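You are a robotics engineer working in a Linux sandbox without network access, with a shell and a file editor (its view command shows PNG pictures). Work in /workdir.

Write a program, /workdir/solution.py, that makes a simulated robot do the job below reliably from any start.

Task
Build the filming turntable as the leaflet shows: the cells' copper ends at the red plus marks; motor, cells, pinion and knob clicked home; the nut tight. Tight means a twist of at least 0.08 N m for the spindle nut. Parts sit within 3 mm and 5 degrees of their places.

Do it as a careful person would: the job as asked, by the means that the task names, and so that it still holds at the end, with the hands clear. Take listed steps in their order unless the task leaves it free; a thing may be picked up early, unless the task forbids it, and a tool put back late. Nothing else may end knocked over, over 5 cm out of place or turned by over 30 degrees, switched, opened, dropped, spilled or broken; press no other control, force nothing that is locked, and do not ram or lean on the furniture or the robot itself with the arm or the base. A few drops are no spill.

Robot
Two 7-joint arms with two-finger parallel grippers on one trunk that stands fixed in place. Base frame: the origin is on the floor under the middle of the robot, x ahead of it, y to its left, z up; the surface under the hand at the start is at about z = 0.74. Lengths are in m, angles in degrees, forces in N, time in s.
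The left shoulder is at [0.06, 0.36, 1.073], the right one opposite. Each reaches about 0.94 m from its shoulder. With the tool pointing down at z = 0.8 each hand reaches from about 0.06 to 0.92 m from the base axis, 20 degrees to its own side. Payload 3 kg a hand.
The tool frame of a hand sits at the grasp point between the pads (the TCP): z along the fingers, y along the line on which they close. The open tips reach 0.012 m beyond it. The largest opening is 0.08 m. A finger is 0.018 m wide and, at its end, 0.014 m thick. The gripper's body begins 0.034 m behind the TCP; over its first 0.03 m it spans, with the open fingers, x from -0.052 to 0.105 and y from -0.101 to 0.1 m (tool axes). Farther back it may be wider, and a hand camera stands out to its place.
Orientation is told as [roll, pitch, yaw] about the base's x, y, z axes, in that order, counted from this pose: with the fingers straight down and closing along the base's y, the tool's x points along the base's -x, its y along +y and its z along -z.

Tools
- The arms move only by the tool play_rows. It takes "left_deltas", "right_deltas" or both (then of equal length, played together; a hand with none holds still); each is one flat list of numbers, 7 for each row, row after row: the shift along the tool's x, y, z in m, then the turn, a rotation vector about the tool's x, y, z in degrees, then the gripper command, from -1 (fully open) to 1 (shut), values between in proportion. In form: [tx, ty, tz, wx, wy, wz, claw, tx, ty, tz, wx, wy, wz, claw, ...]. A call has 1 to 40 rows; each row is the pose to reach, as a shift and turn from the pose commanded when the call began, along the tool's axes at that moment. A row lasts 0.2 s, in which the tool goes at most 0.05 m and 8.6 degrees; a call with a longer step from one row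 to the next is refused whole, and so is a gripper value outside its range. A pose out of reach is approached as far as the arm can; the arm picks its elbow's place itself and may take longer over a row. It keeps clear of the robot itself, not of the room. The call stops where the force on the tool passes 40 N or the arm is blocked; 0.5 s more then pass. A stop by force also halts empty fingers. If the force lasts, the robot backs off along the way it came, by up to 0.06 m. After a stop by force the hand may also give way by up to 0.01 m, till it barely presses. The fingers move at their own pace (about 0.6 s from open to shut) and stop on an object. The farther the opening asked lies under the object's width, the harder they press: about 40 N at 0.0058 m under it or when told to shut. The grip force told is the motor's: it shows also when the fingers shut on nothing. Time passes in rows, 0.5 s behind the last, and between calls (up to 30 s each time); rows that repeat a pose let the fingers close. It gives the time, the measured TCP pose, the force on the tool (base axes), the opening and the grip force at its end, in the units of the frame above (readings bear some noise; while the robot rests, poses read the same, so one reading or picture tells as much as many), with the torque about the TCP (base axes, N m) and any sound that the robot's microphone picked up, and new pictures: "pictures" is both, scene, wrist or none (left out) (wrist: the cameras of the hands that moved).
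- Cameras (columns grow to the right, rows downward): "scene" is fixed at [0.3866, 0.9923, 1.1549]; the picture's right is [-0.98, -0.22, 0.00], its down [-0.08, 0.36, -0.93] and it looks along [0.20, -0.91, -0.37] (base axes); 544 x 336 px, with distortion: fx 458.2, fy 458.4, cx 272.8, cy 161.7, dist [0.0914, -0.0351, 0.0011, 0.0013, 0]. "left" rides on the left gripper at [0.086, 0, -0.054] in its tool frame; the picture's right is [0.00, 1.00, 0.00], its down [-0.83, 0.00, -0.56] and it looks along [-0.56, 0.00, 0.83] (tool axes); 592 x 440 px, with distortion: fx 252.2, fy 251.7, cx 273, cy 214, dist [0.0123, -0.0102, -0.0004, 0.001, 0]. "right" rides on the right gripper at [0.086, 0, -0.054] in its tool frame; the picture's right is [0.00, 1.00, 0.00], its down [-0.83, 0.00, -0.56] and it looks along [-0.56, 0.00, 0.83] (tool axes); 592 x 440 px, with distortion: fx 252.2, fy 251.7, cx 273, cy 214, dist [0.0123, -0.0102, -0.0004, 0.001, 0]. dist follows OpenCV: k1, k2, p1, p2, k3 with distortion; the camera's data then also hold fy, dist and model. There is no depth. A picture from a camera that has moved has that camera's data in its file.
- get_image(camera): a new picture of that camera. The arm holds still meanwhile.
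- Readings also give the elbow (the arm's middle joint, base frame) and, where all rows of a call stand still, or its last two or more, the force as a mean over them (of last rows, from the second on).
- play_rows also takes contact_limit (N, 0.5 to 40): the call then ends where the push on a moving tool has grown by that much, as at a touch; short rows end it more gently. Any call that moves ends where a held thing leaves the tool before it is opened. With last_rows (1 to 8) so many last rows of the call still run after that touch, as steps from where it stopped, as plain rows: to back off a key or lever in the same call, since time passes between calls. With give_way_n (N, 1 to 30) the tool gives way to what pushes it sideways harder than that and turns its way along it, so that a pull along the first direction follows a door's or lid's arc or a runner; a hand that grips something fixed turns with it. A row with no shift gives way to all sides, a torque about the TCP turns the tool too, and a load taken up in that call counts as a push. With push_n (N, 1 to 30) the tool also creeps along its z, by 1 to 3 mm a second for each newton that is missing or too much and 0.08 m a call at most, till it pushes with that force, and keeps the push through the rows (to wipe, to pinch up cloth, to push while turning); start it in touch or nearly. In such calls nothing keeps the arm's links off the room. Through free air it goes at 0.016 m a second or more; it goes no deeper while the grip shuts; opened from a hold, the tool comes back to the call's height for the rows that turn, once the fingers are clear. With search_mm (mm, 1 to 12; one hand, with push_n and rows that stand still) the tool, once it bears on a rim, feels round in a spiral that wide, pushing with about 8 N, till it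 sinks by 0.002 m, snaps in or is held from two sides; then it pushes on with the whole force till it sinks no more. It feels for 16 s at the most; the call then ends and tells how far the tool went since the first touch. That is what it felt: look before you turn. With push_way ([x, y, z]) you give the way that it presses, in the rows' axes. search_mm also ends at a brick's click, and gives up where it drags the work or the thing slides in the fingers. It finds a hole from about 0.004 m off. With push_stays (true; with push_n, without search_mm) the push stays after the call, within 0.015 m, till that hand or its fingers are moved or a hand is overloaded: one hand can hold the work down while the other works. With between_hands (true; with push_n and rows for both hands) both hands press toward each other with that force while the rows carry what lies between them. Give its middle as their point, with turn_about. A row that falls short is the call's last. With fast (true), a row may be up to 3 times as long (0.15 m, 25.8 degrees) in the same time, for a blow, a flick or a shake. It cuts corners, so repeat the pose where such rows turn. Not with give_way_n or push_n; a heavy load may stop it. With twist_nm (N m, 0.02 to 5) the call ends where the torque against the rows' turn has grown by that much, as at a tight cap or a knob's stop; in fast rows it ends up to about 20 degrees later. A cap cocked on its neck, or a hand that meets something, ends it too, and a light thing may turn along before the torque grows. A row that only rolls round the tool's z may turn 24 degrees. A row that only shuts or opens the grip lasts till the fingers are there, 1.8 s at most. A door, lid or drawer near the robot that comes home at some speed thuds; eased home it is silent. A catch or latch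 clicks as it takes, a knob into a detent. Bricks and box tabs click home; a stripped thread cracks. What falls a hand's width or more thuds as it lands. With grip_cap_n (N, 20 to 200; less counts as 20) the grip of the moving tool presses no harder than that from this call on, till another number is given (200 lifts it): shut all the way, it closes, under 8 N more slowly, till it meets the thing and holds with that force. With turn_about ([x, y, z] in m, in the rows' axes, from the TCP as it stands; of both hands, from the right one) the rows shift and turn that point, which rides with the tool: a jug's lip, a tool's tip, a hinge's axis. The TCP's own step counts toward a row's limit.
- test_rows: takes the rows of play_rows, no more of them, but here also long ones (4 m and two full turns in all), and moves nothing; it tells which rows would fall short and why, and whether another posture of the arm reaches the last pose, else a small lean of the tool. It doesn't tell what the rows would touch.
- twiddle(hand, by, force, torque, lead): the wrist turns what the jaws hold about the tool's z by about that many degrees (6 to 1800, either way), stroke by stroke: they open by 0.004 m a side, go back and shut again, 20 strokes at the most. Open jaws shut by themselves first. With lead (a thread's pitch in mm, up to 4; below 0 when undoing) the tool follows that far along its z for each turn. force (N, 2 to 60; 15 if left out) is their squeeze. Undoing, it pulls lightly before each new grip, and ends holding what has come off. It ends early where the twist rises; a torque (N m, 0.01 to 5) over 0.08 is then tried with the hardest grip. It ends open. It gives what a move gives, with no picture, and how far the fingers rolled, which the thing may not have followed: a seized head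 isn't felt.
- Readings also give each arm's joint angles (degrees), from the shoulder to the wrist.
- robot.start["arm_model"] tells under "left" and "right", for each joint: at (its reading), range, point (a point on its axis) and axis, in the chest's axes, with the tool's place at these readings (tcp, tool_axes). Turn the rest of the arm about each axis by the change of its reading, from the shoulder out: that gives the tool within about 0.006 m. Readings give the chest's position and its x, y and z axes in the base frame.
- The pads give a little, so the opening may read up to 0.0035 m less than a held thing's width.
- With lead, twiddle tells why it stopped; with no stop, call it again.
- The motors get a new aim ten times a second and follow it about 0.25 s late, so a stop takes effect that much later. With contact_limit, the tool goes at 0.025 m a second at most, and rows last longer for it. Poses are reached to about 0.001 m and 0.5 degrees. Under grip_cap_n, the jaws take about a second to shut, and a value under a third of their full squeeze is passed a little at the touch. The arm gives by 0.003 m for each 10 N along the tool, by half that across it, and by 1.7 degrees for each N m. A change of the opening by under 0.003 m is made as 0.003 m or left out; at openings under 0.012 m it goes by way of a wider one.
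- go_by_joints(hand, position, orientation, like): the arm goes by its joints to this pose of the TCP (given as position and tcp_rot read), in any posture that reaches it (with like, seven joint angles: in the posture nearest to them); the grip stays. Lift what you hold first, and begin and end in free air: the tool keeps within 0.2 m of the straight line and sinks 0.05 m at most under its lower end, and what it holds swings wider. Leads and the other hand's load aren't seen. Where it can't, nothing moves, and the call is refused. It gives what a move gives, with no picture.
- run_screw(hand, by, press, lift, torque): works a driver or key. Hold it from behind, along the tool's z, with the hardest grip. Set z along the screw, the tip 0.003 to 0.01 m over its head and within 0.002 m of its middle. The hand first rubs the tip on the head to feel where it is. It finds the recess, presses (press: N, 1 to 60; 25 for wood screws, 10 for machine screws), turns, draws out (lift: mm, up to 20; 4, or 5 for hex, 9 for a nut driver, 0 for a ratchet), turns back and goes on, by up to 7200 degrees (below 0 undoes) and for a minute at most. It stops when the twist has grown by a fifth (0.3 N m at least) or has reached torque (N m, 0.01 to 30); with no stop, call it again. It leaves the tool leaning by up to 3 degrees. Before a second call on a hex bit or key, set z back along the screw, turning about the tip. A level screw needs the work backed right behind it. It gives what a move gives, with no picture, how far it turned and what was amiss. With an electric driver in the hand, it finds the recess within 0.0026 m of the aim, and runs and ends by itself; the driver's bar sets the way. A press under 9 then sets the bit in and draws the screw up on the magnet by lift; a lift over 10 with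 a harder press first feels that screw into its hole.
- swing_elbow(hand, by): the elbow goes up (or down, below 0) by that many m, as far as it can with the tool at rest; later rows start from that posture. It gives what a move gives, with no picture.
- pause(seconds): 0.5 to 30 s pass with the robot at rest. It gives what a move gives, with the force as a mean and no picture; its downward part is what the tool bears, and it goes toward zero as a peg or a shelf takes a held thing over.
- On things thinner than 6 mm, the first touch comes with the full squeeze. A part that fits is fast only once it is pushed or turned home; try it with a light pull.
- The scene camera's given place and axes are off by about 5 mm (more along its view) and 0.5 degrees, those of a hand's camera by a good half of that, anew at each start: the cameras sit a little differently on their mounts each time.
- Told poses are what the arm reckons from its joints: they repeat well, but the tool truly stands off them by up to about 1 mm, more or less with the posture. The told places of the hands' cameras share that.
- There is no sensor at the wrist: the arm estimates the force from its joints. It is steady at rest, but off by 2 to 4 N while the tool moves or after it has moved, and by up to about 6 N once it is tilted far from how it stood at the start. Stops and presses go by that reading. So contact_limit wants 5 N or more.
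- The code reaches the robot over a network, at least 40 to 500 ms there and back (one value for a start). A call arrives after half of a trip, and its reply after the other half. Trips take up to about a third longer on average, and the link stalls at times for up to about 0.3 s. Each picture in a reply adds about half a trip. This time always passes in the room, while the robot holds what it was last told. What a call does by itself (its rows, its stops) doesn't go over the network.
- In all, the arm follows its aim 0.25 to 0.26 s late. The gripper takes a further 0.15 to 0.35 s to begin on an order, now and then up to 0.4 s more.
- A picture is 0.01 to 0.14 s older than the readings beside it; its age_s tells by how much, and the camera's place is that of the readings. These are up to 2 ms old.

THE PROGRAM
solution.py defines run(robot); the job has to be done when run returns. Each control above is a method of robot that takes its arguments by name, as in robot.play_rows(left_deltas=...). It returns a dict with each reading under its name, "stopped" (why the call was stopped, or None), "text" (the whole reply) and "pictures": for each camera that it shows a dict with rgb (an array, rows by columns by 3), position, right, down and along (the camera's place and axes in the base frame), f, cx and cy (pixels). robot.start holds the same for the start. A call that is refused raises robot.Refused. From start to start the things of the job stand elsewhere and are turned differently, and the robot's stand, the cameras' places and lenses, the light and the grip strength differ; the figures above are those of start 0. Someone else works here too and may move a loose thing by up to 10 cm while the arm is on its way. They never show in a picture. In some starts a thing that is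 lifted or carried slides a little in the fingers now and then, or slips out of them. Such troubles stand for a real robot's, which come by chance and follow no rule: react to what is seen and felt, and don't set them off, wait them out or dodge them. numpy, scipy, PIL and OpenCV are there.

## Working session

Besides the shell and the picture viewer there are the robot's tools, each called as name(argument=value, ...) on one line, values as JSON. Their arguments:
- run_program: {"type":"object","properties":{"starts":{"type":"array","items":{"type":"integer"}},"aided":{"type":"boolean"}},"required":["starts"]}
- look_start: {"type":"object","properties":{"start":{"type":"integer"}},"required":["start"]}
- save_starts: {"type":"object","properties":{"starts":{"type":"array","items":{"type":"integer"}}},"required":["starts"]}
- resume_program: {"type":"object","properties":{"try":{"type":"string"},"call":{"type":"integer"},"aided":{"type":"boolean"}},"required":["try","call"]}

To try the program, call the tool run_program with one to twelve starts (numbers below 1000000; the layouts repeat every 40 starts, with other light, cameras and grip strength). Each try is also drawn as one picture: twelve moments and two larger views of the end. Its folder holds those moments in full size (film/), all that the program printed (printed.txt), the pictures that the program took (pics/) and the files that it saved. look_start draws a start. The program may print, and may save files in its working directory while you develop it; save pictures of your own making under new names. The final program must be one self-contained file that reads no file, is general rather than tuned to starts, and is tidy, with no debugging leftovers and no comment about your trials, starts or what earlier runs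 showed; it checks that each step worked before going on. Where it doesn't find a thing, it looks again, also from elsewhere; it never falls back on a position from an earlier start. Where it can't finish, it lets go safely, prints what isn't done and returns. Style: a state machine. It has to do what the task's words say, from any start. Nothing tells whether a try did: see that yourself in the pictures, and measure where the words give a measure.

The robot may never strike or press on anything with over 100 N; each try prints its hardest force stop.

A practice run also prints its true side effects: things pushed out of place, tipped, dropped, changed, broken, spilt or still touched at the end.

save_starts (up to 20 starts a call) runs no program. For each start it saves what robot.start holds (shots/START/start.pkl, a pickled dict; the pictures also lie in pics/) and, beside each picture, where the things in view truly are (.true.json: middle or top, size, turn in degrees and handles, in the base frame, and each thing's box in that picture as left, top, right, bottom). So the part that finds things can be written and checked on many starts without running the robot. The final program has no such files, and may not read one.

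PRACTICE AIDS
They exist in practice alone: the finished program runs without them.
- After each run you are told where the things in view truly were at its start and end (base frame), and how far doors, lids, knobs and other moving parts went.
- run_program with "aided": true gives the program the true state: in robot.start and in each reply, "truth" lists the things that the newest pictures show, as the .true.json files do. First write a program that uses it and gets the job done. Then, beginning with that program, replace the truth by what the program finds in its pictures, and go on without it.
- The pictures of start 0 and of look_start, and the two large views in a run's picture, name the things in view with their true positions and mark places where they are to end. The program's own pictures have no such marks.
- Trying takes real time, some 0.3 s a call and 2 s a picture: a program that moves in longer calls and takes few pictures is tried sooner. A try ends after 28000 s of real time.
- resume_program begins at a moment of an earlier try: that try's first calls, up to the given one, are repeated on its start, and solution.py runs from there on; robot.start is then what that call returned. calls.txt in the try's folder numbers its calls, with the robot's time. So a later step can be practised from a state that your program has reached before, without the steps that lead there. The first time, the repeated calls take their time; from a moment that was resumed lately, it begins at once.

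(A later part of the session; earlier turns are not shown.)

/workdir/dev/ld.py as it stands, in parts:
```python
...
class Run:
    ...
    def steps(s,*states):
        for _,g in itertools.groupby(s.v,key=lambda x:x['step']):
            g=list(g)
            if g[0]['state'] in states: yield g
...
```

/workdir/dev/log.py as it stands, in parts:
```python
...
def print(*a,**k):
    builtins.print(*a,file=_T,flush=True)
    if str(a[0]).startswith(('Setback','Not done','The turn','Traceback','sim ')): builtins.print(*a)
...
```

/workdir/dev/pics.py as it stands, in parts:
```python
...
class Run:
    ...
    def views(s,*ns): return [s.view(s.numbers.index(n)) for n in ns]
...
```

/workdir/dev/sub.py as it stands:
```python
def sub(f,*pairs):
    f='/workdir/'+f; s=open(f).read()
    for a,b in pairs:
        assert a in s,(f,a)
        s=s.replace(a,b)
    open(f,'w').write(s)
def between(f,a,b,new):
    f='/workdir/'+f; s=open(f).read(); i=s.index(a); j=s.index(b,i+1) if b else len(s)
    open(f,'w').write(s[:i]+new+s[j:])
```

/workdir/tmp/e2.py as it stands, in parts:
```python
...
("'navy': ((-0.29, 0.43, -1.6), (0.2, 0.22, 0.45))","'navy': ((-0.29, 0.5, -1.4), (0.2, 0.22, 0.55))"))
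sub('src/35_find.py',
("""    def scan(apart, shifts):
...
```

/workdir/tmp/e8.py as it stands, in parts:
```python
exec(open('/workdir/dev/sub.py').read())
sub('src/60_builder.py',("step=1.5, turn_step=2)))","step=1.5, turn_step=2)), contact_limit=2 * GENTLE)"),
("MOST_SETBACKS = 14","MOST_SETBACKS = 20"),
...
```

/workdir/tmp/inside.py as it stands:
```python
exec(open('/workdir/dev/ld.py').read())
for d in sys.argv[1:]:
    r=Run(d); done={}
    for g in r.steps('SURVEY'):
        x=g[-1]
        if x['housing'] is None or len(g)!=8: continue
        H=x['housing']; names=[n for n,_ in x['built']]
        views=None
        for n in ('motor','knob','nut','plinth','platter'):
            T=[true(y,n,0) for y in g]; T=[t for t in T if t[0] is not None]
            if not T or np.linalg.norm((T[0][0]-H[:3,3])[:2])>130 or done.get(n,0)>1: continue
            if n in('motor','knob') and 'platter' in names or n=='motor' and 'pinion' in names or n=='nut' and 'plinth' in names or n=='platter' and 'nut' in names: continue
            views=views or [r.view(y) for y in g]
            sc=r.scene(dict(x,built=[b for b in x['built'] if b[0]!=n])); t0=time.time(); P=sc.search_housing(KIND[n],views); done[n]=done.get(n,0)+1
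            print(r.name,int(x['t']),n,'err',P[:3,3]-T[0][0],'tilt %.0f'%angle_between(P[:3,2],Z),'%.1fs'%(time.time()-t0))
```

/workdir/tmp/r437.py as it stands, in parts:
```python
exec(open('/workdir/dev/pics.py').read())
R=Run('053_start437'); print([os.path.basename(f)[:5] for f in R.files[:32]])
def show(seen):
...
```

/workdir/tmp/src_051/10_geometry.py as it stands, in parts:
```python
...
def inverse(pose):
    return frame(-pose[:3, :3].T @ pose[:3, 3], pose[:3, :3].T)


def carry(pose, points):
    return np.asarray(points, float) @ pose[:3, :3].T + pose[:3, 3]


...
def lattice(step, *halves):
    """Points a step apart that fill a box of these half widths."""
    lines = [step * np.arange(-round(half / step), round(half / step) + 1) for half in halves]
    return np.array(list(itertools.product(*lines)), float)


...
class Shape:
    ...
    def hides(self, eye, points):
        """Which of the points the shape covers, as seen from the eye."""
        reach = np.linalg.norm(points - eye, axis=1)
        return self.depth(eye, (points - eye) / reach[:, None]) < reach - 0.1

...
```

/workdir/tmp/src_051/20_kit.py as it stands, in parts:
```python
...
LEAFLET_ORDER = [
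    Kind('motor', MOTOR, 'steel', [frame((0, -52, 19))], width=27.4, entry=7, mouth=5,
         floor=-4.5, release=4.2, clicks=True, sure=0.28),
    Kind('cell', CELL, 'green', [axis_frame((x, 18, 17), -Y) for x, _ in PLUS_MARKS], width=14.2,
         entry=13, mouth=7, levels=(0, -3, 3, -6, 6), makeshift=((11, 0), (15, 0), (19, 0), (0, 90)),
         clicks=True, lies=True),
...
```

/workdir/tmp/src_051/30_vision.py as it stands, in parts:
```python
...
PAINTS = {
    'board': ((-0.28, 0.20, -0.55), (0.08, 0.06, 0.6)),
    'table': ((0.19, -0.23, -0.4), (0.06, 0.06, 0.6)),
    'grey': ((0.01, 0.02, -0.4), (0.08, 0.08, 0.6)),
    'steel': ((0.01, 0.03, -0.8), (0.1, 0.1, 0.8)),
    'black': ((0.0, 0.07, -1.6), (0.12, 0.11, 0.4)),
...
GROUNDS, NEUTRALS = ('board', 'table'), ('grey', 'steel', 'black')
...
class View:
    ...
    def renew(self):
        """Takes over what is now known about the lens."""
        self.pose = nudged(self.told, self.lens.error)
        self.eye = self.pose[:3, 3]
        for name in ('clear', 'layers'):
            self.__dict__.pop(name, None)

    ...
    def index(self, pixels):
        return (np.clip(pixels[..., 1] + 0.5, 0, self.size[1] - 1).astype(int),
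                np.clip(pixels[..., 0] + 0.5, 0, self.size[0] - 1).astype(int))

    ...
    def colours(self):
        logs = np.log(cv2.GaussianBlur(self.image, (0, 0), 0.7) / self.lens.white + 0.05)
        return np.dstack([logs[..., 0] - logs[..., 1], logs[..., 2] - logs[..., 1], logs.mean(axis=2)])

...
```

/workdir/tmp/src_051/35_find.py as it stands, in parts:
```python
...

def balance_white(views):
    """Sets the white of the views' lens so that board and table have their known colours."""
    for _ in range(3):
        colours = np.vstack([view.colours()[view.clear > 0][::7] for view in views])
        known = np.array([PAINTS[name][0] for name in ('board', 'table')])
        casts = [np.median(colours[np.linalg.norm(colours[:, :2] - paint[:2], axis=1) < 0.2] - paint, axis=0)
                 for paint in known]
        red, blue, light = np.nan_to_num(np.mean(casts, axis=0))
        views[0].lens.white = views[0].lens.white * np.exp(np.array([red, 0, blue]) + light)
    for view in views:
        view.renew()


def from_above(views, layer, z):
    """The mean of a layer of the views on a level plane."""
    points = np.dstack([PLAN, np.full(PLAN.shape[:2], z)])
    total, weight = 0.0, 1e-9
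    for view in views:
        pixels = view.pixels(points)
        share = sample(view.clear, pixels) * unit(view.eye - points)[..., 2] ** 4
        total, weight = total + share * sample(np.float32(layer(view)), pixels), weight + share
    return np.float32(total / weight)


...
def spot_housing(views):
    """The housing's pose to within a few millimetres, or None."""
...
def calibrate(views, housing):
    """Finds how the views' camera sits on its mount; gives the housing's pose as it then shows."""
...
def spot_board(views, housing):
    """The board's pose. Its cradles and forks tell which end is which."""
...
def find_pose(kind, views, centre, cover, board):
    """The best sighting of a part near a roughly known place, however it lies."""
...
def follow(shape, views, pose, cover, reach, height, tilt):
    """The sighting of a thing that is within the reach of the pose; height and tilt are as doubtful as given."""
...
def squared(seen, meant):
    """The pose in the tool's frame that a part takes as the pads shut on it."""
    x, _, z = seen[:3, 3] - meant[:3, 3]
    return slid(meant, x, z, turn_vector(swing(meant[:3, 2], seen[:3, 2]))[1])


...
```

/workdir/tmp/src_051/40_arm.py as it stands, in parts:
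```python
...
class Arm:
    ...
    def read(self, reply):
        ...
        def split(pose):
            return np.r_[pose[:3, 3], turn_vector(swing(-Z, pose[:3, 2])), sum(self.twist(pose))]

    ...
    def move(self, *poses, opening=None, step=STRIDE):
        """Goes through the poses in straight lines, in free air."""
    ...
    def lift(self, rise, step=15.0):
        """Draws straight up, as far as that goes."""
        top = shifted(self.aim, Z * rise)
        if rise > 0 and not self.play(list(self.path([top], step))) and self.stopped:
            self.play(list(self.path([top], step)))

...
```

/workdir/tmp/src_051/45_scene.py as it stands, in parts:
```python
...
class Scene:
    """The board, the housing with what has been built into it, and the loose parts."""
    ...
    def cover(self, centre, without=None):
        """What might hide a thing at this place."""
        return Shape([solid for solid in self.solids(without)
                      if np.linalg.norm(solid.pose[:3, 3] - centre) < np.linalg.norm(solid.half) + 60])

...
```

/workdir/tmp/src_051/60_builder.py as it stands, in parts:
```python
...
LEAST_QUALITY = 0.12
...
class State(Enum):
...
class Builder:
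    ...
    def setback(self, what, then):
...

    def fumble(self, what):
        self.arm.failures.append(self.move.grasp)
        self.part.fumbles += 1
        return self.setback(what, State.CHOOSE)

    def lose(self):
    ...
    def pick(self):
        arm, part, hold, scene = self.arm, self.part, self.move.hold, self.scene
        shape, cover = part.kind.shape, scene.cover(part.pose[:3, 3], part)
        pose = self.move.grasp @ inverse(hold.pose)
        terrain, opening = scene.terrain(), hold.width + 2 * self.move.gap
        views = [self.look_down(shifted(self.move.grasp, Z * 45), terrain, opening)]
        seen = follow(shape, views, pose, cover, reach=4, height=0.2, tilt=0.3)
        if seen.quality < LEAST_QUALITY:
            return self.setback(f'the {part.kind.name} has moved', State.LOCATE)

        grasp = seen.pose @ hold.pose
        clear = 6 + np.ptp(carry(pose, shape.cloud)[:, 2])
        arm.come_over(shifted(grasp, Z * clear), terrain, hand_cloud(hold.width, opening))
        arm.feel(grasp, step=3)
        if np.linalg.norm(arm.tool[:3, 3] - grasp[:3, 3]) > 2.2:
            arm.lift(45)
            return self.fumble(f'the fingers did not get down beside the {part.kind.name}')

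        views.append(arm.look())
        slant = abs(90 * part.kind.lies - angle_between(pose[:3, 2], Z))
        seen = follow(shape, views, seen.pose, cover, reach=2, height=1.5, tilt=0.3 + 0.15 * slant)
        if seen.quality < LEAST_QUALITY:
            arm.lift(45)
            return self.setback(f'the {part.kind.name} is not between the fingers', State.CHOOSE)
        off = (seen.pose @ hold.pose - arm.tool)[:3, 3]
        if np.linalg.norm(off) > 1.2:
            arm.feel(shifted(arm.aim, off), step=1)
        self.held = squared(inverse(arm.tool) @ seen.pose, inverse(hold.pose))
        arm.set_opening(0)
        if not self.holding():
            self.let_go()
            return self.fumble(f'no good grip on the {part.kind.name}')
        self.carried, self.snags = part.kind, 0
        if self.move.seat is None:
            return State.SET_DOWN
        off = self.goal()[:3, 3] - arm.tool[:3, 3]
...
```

View /workdir/tmp/m.png

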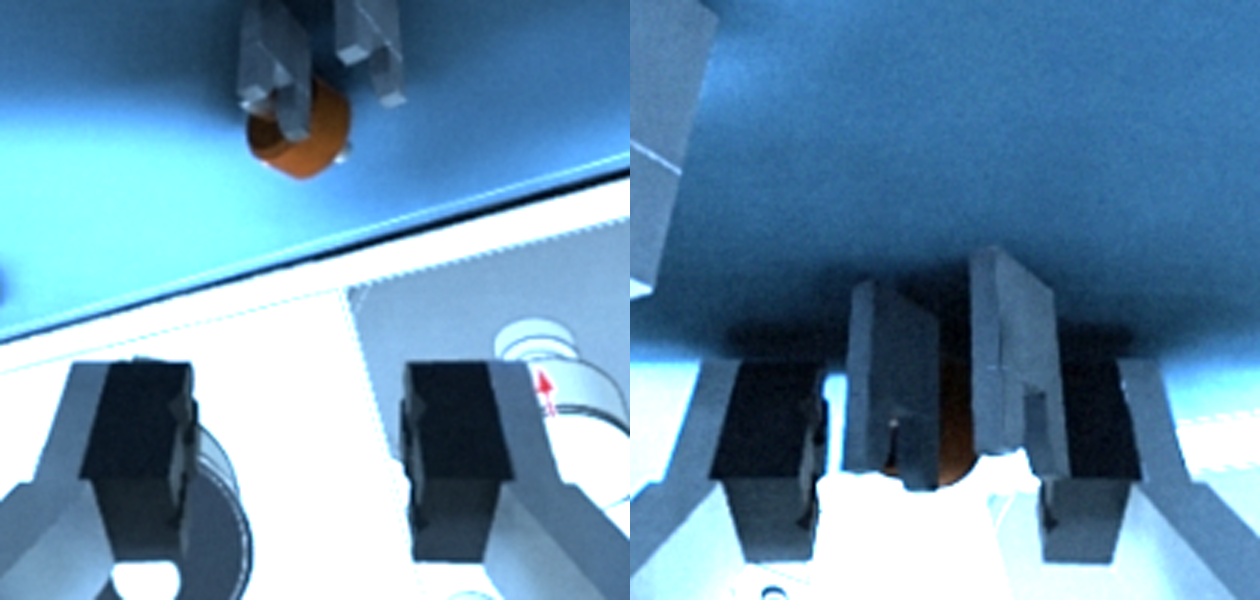

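```bash
cd /workdir; rm -rf tmp/src_053; cp -r src tmp/src_053; python3 - <<'E'
exec(open('dev/sub.py').read())
between('src/35_find.py','def balance_white','def from_above','''def balance_white(views):
    """Sets the white of the views' lens so that board and table have their known colours."""
    lens, known = views[0].lens, np.array([PAINTS[name][0] for name in GROUNDS])
    for attempt in range(4):
        errors = np.vstack([view.colours()[view.clear > 0][::29] for view in views]) - known[:, None]

        def near(cast, within):
            return np.linalg.norm(errors[..., :2] - cast, axis=2) < within

        # The rough cast is the one that explains much of both.
        rough = 0 if attempt else max(lattice(0.05, 0.6, 0.6), key=lambda cast: near(cast, 0.1).mean(axis=1).prod())
        red, blue, light = np.nan_to_num(np.mean([np.median(error[close], axis=0)
                                                  for error, close in zip(errors, near(rough, 0.2))], axis=0))
        lens.white = lens.white * np.exp(np.array([red, 0, blue]) + light)
    for view in views:
        view.renew()


''')
sub('src/60_builder.py',
('''    def fumble(self, what):
        self.arm.failures.append(self.move.grasp)
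        self.part.fumbles += 1
        return self.setback(what, State.CHOOSE)
''','''    def confirm(self, views, pose, cover, **doubts):
        """The part's pose as the views show it, or as it was if it is hidden from the last. None if it is gone."""
        shape = self.part.kind.shape
        seen = follow(shape, views, pose, cover, **doubts)
        if seen.quality >= LEAST_QUALITY:
            return seen.pose
        return pose if cover.hides(views[-1].eye, carry(pose, shape.cloud)).mean() > 0.5 else None

    def fumble(self, what, then=State.CHOOSE):
        """A pick has failed; the next one is to be made in another way."""
        self.arm.failures.append(self.move.grasp)
        self.part.fumbles += 1
        return self.setback(what, then)
'''),
('''        seen = follow(shape, views, pose, cover, reach=4, height=0.2, tilt=0.3)
        if seen.quality < LEAST_QUALITY:
            return self.setback(f'the {part.kind.name} has moved', State.LOCATE)

        grasp = seen.pose @ hold.pose
''','''        pose = self.confirm(views, pose, cover, reach=4, height=0.2, tilt=0.3)
        if pose is None:
            return self.fumble(f'the {part.kind.name} has moved', State.LOCATE)

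        grasp = pose @ hold.pose
'''),
('''        seen = follow(shape, views, seen.pose, cover, reach=2, height=1.5, tilt=0.3 + 0.15 * slant)
        if seen.quality < LEAST_QUALITY:
            arm.lift(45)
            return self.setback(f'the {part.kind.name} is not between the fingers', State.CHOOSE)
        off = (seen.pose @ hold.pose - arm.tool)[:3, 3]
''','''        pose = self.confirm(views, pose, cover, reach=2, height=1.5, tilt=0.3 + 0.15 * slant)
        if pose is None:
            arm.lift(45)
            return self.fumble(f'the {part.kind.name} is not between the fingers')
        off = (pose @ hold.pose - arm.tool)[:3, 3]
'''),
("squared(inverse(arm.tool) @ seen.pose, inverse(hold.pose))","squared(inverse(arm.tool) @ pose, inverse(hold.pose))"))
E
awk 'length>120' src/*.py
cat > tmp/r437b.py <<'E'
exec(open('/workdir/dev/pics.py').read())
import time
R=Run('053_start437'); views=[]
for a,c in ((0,4),(8,16)):
    seen=[R.view(k) for k in range(a,a+4)]; t=time.time(); balance_white(seen); print(seen[0].lens.white,time.time()-t); H=spot_housing(seen); print(H[:3,3])
    H=calibrate([R.view(k) for k in range(c,c+4)],H)
    for v in seen: v.renew()
    views+=seen
sc=Scene(spot_board(views,H),H,[np.array([60,y,1073.]) for y in (-360,360)]); print(sc.board[:3,3])
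K=[k for k in LEAFLET_ORDER if k.name=='roller'][0]; c=np.array([866,196,756.]); cover=sc.cover(c)
for loc,(a,b) in (((366,368),(370,373)),((376,380),(383,386)),((418,421),(424,427))):
    s=find_pose(K,R.views(*loc),c,cover,sc.board); print('locate',round(s.quality,2),s.pose[:3,3],s.pose[:3,2])
    V=[R.view(R.numbers.index(n),24) for n in(a,b)]; p=s.pose
    for n,kw in((1,dict(reach=4,height=.2,tilt=.3)),(2,dict(reach=2,height=1.5,tilt=.3))):
        q=follow(K.shape,V[:n],p,cover,**kw); print('  ',n,round(q.quality,2),q.pose[:3,3],'hidden',round(cover.hides(V[n-1].eye,carry(p,K.shape.cloud)).mean(),2)); p=q.pose
E
python3 tmp/r437b.py
cat > tmp/white.py <<'E'
# new white balance against the old one, on the first survey of logged runs, also under added casts
exec(open('/workdir/dev/ld.py').read())
rng=np.random.default_rng(0); casts=[]; worst=0; bad=0; n=0
for d in [d for d in sorted(glob.glob('/workdir/runs/*/log.pkl')) if d.split('/')[-2][:3] in('044','045','049','051')][int(sys.argv[1])::2]:
    R=Run(d[:-8]); g=next(R.steps('SURVEY'))
    for xs in(g[:4],g[8:12]):
        side=xs[0]['side']; old=R.L[side].white.copy(); casts.append(np.log(old[[0,2]]/old[1]))
        V=[R.view(x) for x in xs]; base=[v.image.copy() for v in V]
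        for k in range(3):
            c=rng.uniform(-.4,.4,2) if k else casts[-1]; gain=np.exp([c[0]-casts[-1][0],0,c[1]-casts[-1][1]]); gain/=gain.max()
            for v,b in zip(V,base): v.image=(b*gain).astype(np.float32)
            R.L[side].white=np.full(3,200.); balance_white(V); e=abs(np.log(R.L[side].white/old/gain)).max(); n+=1
            worst=max(worst,e)
            if e>0.04: print(R.name,side,k,c,round(e,2))
print(n,'worst',worst,'casts',np.min(casts,0),np.max(casts,0),np.std(casts,0))
E
export OMP_NUM_THREADS=1 OPENBLAS_NUM_THREADS=1; (timeout 400 python3 tmp/white.py 0 > tmp/w0.txt 2>&1 & timeout 400 python3 tmp/white.py 1 > tmp/w1.txt 2>&1; wait); cat tmp/w0.txt tmp/w1.txt
```

```text
[192.6 203.8 208.7] 1.055332899093628
[726.  42. 746.]
[172.5 232.5 275.1] 1.0204041004180908
[724.  44. 750.]
[755.3  45.3 748. ]
locate 0.37 [866.9 196.8 756.2] [1.  0.2 0. ]
   1 0.18 [866.6 197.  756.1] hidden 0.26
   2 0.06 [866.3 197.2 756.4] hidden 0.69
locate 0.31 [867.2 196.5 755.9] [-1.  -0.2  0. ]
   1 0.21 [867.4 196.8 755.9] hidden 0.28
   2 0.11 [868.3 196.4 755.3] hidden 0.75
locate 0.39 [867.7 196.5 756.3] [1.  0.2 0. ]
   1 0.18 [866.7 197.  756.3] hidden 0.26
   2 0.06 [866.5 197.1 756.4] hidden 0.7
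144 worst 0.006266718230700455 casts [-0.11 -0.07] [0.07 0.09] [0.05 0.04]
144 worst 0.006135329881542831 casts [-0.11 -0.07] [0.09 0.08] [0.04 0.03]
```

```bash
cd /workdir && cat dev/build.sh && ls src tmp | head -80
```

```text
#!/bin/bash
cd /workdir; cat src/*.py "$@" > solution.py; python3 -c "import ast;ast.parse(open('solution.py').read())"
src:
10_geometry.py
20_kit.py
30_vision.py
35_find.py
40_arm.py
45_scene.py
50_plan.py
60_builder.py

tmp:
H.npy
a.png
a.py
al0.txt
al1.txt
alike.py
b.png
b97.py
b97b.py
c310.py
cases.pkl
cases.py
cells_050.png
chk.py
cover.py
drag.py
drag2.py
drops.py
e.py
e1.py
e2.py
e22.py
e3.py
e4.py
e5.py
e6.py
e7.py
e8.py
ed.py
elb.pkl
elb.py
elb2.py
fakepop.py
fh.py
fh_a.pkl
fh_b.pkl
flip.py
gmap.py
h.py
holds_old.pkl
i1.py
i2.py
inside.py
inside_050_0.png
inside_050_1.png
inside_052_0.png
inside_052_1.png
k1.py
k407.py
k407b.py
loc.pkl
loc.py
loc_a_0.pkl
loc_a_1.pkl
loc_b_0.pkl
loc_b_1.pkl
locq.pkl
locq.py
locr.py
m.png
nq0.txt
nq1.txt
nut39.png
nut39.py
nutb.py
nutcases.pkl
nutcases.py
nutd.py
nutexp.py
```

```bash
cd /workdir && diff -ru tmp/src_053 src | head -220; dev/build.sh && wc solution.py && python3 -m pyflakes solution.py 2>&1 | head; awk 'length>120' solution.py | wc -l
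```

```text
diff -ru tmp/src_053/35_find.py src/35_find.py
--- tmp/src_053/35_find.py	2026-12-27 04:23:59.833764878 +0000
+++ src/35_find.py	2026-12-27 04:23:59.848803539 +0000
@@ -9,13 +9,18 @@
 
 def balance_white(views):
     """Sets the white of the views' lens so that board and table have their known colours."""
-    for _ in range(3):
-        colours = np.vstack([view.colours()[view.clear > 0][::7] for view in views])
-        known = np.array([PAINTS[name][0] for name in ('board', 'table')])
-        casts = [np.median(colours[np.linalg.norm(colours[:, :2] - paint[:2], axis=1) < 0.2] - paint, axis=0)
-                 for paint in known]
-        red, blue, light = np.nan_to_num(np.mean(casts, axis=0))
-        views[0].lens.white = views[0].lens.white * np.exp(np.array([red, 0, blue]) + light)
+    lens, known = views[0].lens, np.array([PAINTS[name][0] for name in GROUNDS])
+    for attempt in range(4):
+        errors = np.vstack([view.colours()[view.clear > 0][::29] for view in views]) - known[:, None]
+
+        def near(cast, within):
+            return np.linalg.norm(errors[..., :2] - cast, axis=2) < within
+
+        # The rough cast is the one that explains much of both.
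+        rough = 0 if attempt else max(lattice(0.05, 0.6, 0.6), key=lambda cast: near(cast, 0.1).mean(axis=1).prod())
+        red, blue, light = np.nan_to_num(np.mean([np.median(error[close], axis=0)
+                                                  for error, close in zip(errors, near(rough, 0.2))], axis=0))
+        lens.white = lens.white * np.exp(np.array([red, 0, blue]) + light)
     for view in views:
         view.renew()
 
diff -ru tmp/src_053/60_builder.py src/60_builder.py
--- tmp/src_053/60_builder.py	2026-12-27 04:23:59.833741108 +0000
+++ src/60_builder.py	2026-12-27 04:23:59.849021989 +0000
@@ -143,10 +143,19 @@
         self.arm.feel(shifted(self.arm.aim, Z * (TABLE_Z - self.arm.aim[2, 3])), step=4)
         self.let_go()
 
-    def fumble(self, what):
+    def confirm(self, views, pose, cover, **doubts):
+        """The part's pose as the views show it, or as it was if it is hidden from the last. None if it is gone."""
+        shape = self.part.kind.shape
+        seen = follow(shape, views, pose, cover, **doubts)
+        if seen.quality >= LEAST_QUALITY:
+            return seen.pose
+        return pose if cover.hides(views[-1].eye, carry(pose, shape.cloud)).mean() > 0.5 else None
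+
+    def fumble(self, what, then=State.CHOOSE):
+        """A pick has failed; the next one is to be made in another way."""
         self.arm.failures.append(self.move.grasp)
         self.part.fumbles += 1
-        return self.setback(what, State.CHOOSE)
+        return self.setback(what, then)
 
     def lose(self):
         return self.setback(f'the {self.part.kind.name} has slipped', State.RECOVER)
@@ -277,11 +286,11 @@
         pose = self.move.grasp @ inverse(hold.pose)
         terrain, opening = scene.terrain(), hold.width + 2 * self.move.gap
         views = [self.look_down(shifted(self.move.grasp, Z * 45), terrain, opening)]
-        seen = follow(shape, views, pose, cover, reach=4, height=0.2, tilt=0.3)
-        if seen.quality < LEAST_QUALITY:
-            return self.setback(f'the {part.kind.name} has moved', State.LOCATE)
+        pose = self.confirm(views, pose, cover, reach=4, height=0.2, tilt=0.3)
+        if pose is None:
+            return self.fumble(f'the {part.kind.name} has moved', State.LOCATE)
 
-        grasp = seen.pose @ hold.pose
+        grasp = pose @ hold.pose
         clear = 6 + np.ptp(carry(pose, shape.cloud)[:, 2])
         arm.come_over(shifted(grasp, Z * clear), terrain, hand_cloud(hold.width, opening))
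         arm.feel(grasp, step=3)
@@ -291,14 +300,14 @@
 
         views.append(arm.look())
         slant = abs(90 * part.kind.lies - angle_between(pose[:3, 2], Z))
-        seen = follow(shape, views, seen.pose, cover, reach=2, height=1.5, tilt=0.3 + 0.15 * slant)
-        if seen.quality < LEAST_QUALITY:
+        pose = self.confirm(views, pose, cover, reach=2, height=1.5, tilt=0.3 + 0.15 * slant)
+        if pose is None:
             arm.lift(45)
-            return self.setback(f'the {part.kind.name} is not between the fingers', State.CHOOSE)
-        off = (seen.pose @ hold.pose - arm.tool)[:3, 3]
+            return self.fumble(f'the {part.kind.name} is not between the fingers')
+        off = (pose @ hold.pose - arm.tool)[:3, 3]
         if np.linalg.norm(off) > 1.2:
             arm.feel(shifted(arm.aim, off), step=1)
-        self.held = squared(inverse(arm.tool) @ seen.pose, inverse(hold.pose))
+        self.held = squared(inverse(arm.tool) @ pose, inverse(hold.pose))
         arm.set_opening(0)
         if not self.holding():
             self.let_go()
  2184  13152 109055 solution.py
python3.13: No module named pyflakes
0
```

```bash
cd /workdir && cat dev/inside.py; python3 dev/inside.py 053; ls tmp/inside_053*
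```

```text
# montage of the last view into the open housing of each try
import sys,glob,json,cv2,numpy as np,os
runs=sorted(glob.glob('runs/%s_start*'%sys.argv[1])); tiles=[]
for r in runs:
    best=None
    for f in sorted(glob.glob(r+'/pics/*.png'))[::-1]:
        im=cv2.imread(f); l=np.log(im.astype(np.float32)+10)
        b=(l[...,0]-l[...,1]>0.5)&(l[...,0]-l[...,2]>0.9); o=(l[...,2]-l[...,1]>0.45)&(l[...,1]-l[...,0]>0.35)
        n,lab,st,c=cv2.connectedComponentsWithStats(b.astype(np.uint8))
        if n<2: continue
        k=1+st[1:,4].argmax()
        if st[k,4]>2500 and 120<c[k][1]<330 and 150<c[k][0]<440: best=f,im,c[k]; break
    f,im,c=best; x,y=int(c[0]),int(c[1]); p=cv2.copyMakeBorder(im,200,200,200,200,0)
    t=cv2.resize(p[y+200-170:y+200+170,x+200-170:x+200+170],(480,480),interpolation=cv2.INTER_CUBIC)
    cv2.putText(t,r.split('start')[1]+' '+os.path.basename(f),(5,20),0,0.6,(0,255,255),2); tiles.append(t); print(f)
for k in range(0,len(tiles),6):
    T=(tiles[k:k+6]+[0*tiles[0]]*6)[:6]
    cv2.imwrite('tmp/inside_%s_%d.png'%(sys.argv[1],k//6),np.vstack([np.hstack(T[:3]),np.hstack(T[3:])]))
runs/053_start436/pics/514_right.png
runs/053_start437/pics/734_left.png
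runs/053_start438/pics/449_right.png
runs/053_start439/pics/412_left.png
runs/053_start440/pics/398_right.png
runs/053_start441/pics/429_right.png
runs/053_start442/pics/399_right.png
runs/053_start443/pics/385_right.png
runs/053_start444/pics/469_right.png
runs/053_start445/pics/463_right.png
runs/053_start446/pics/402_right.png
runs/053_start447/pics/412_right.png
tmp/inside_053_0.png
tmp/inside_053_1.png
```

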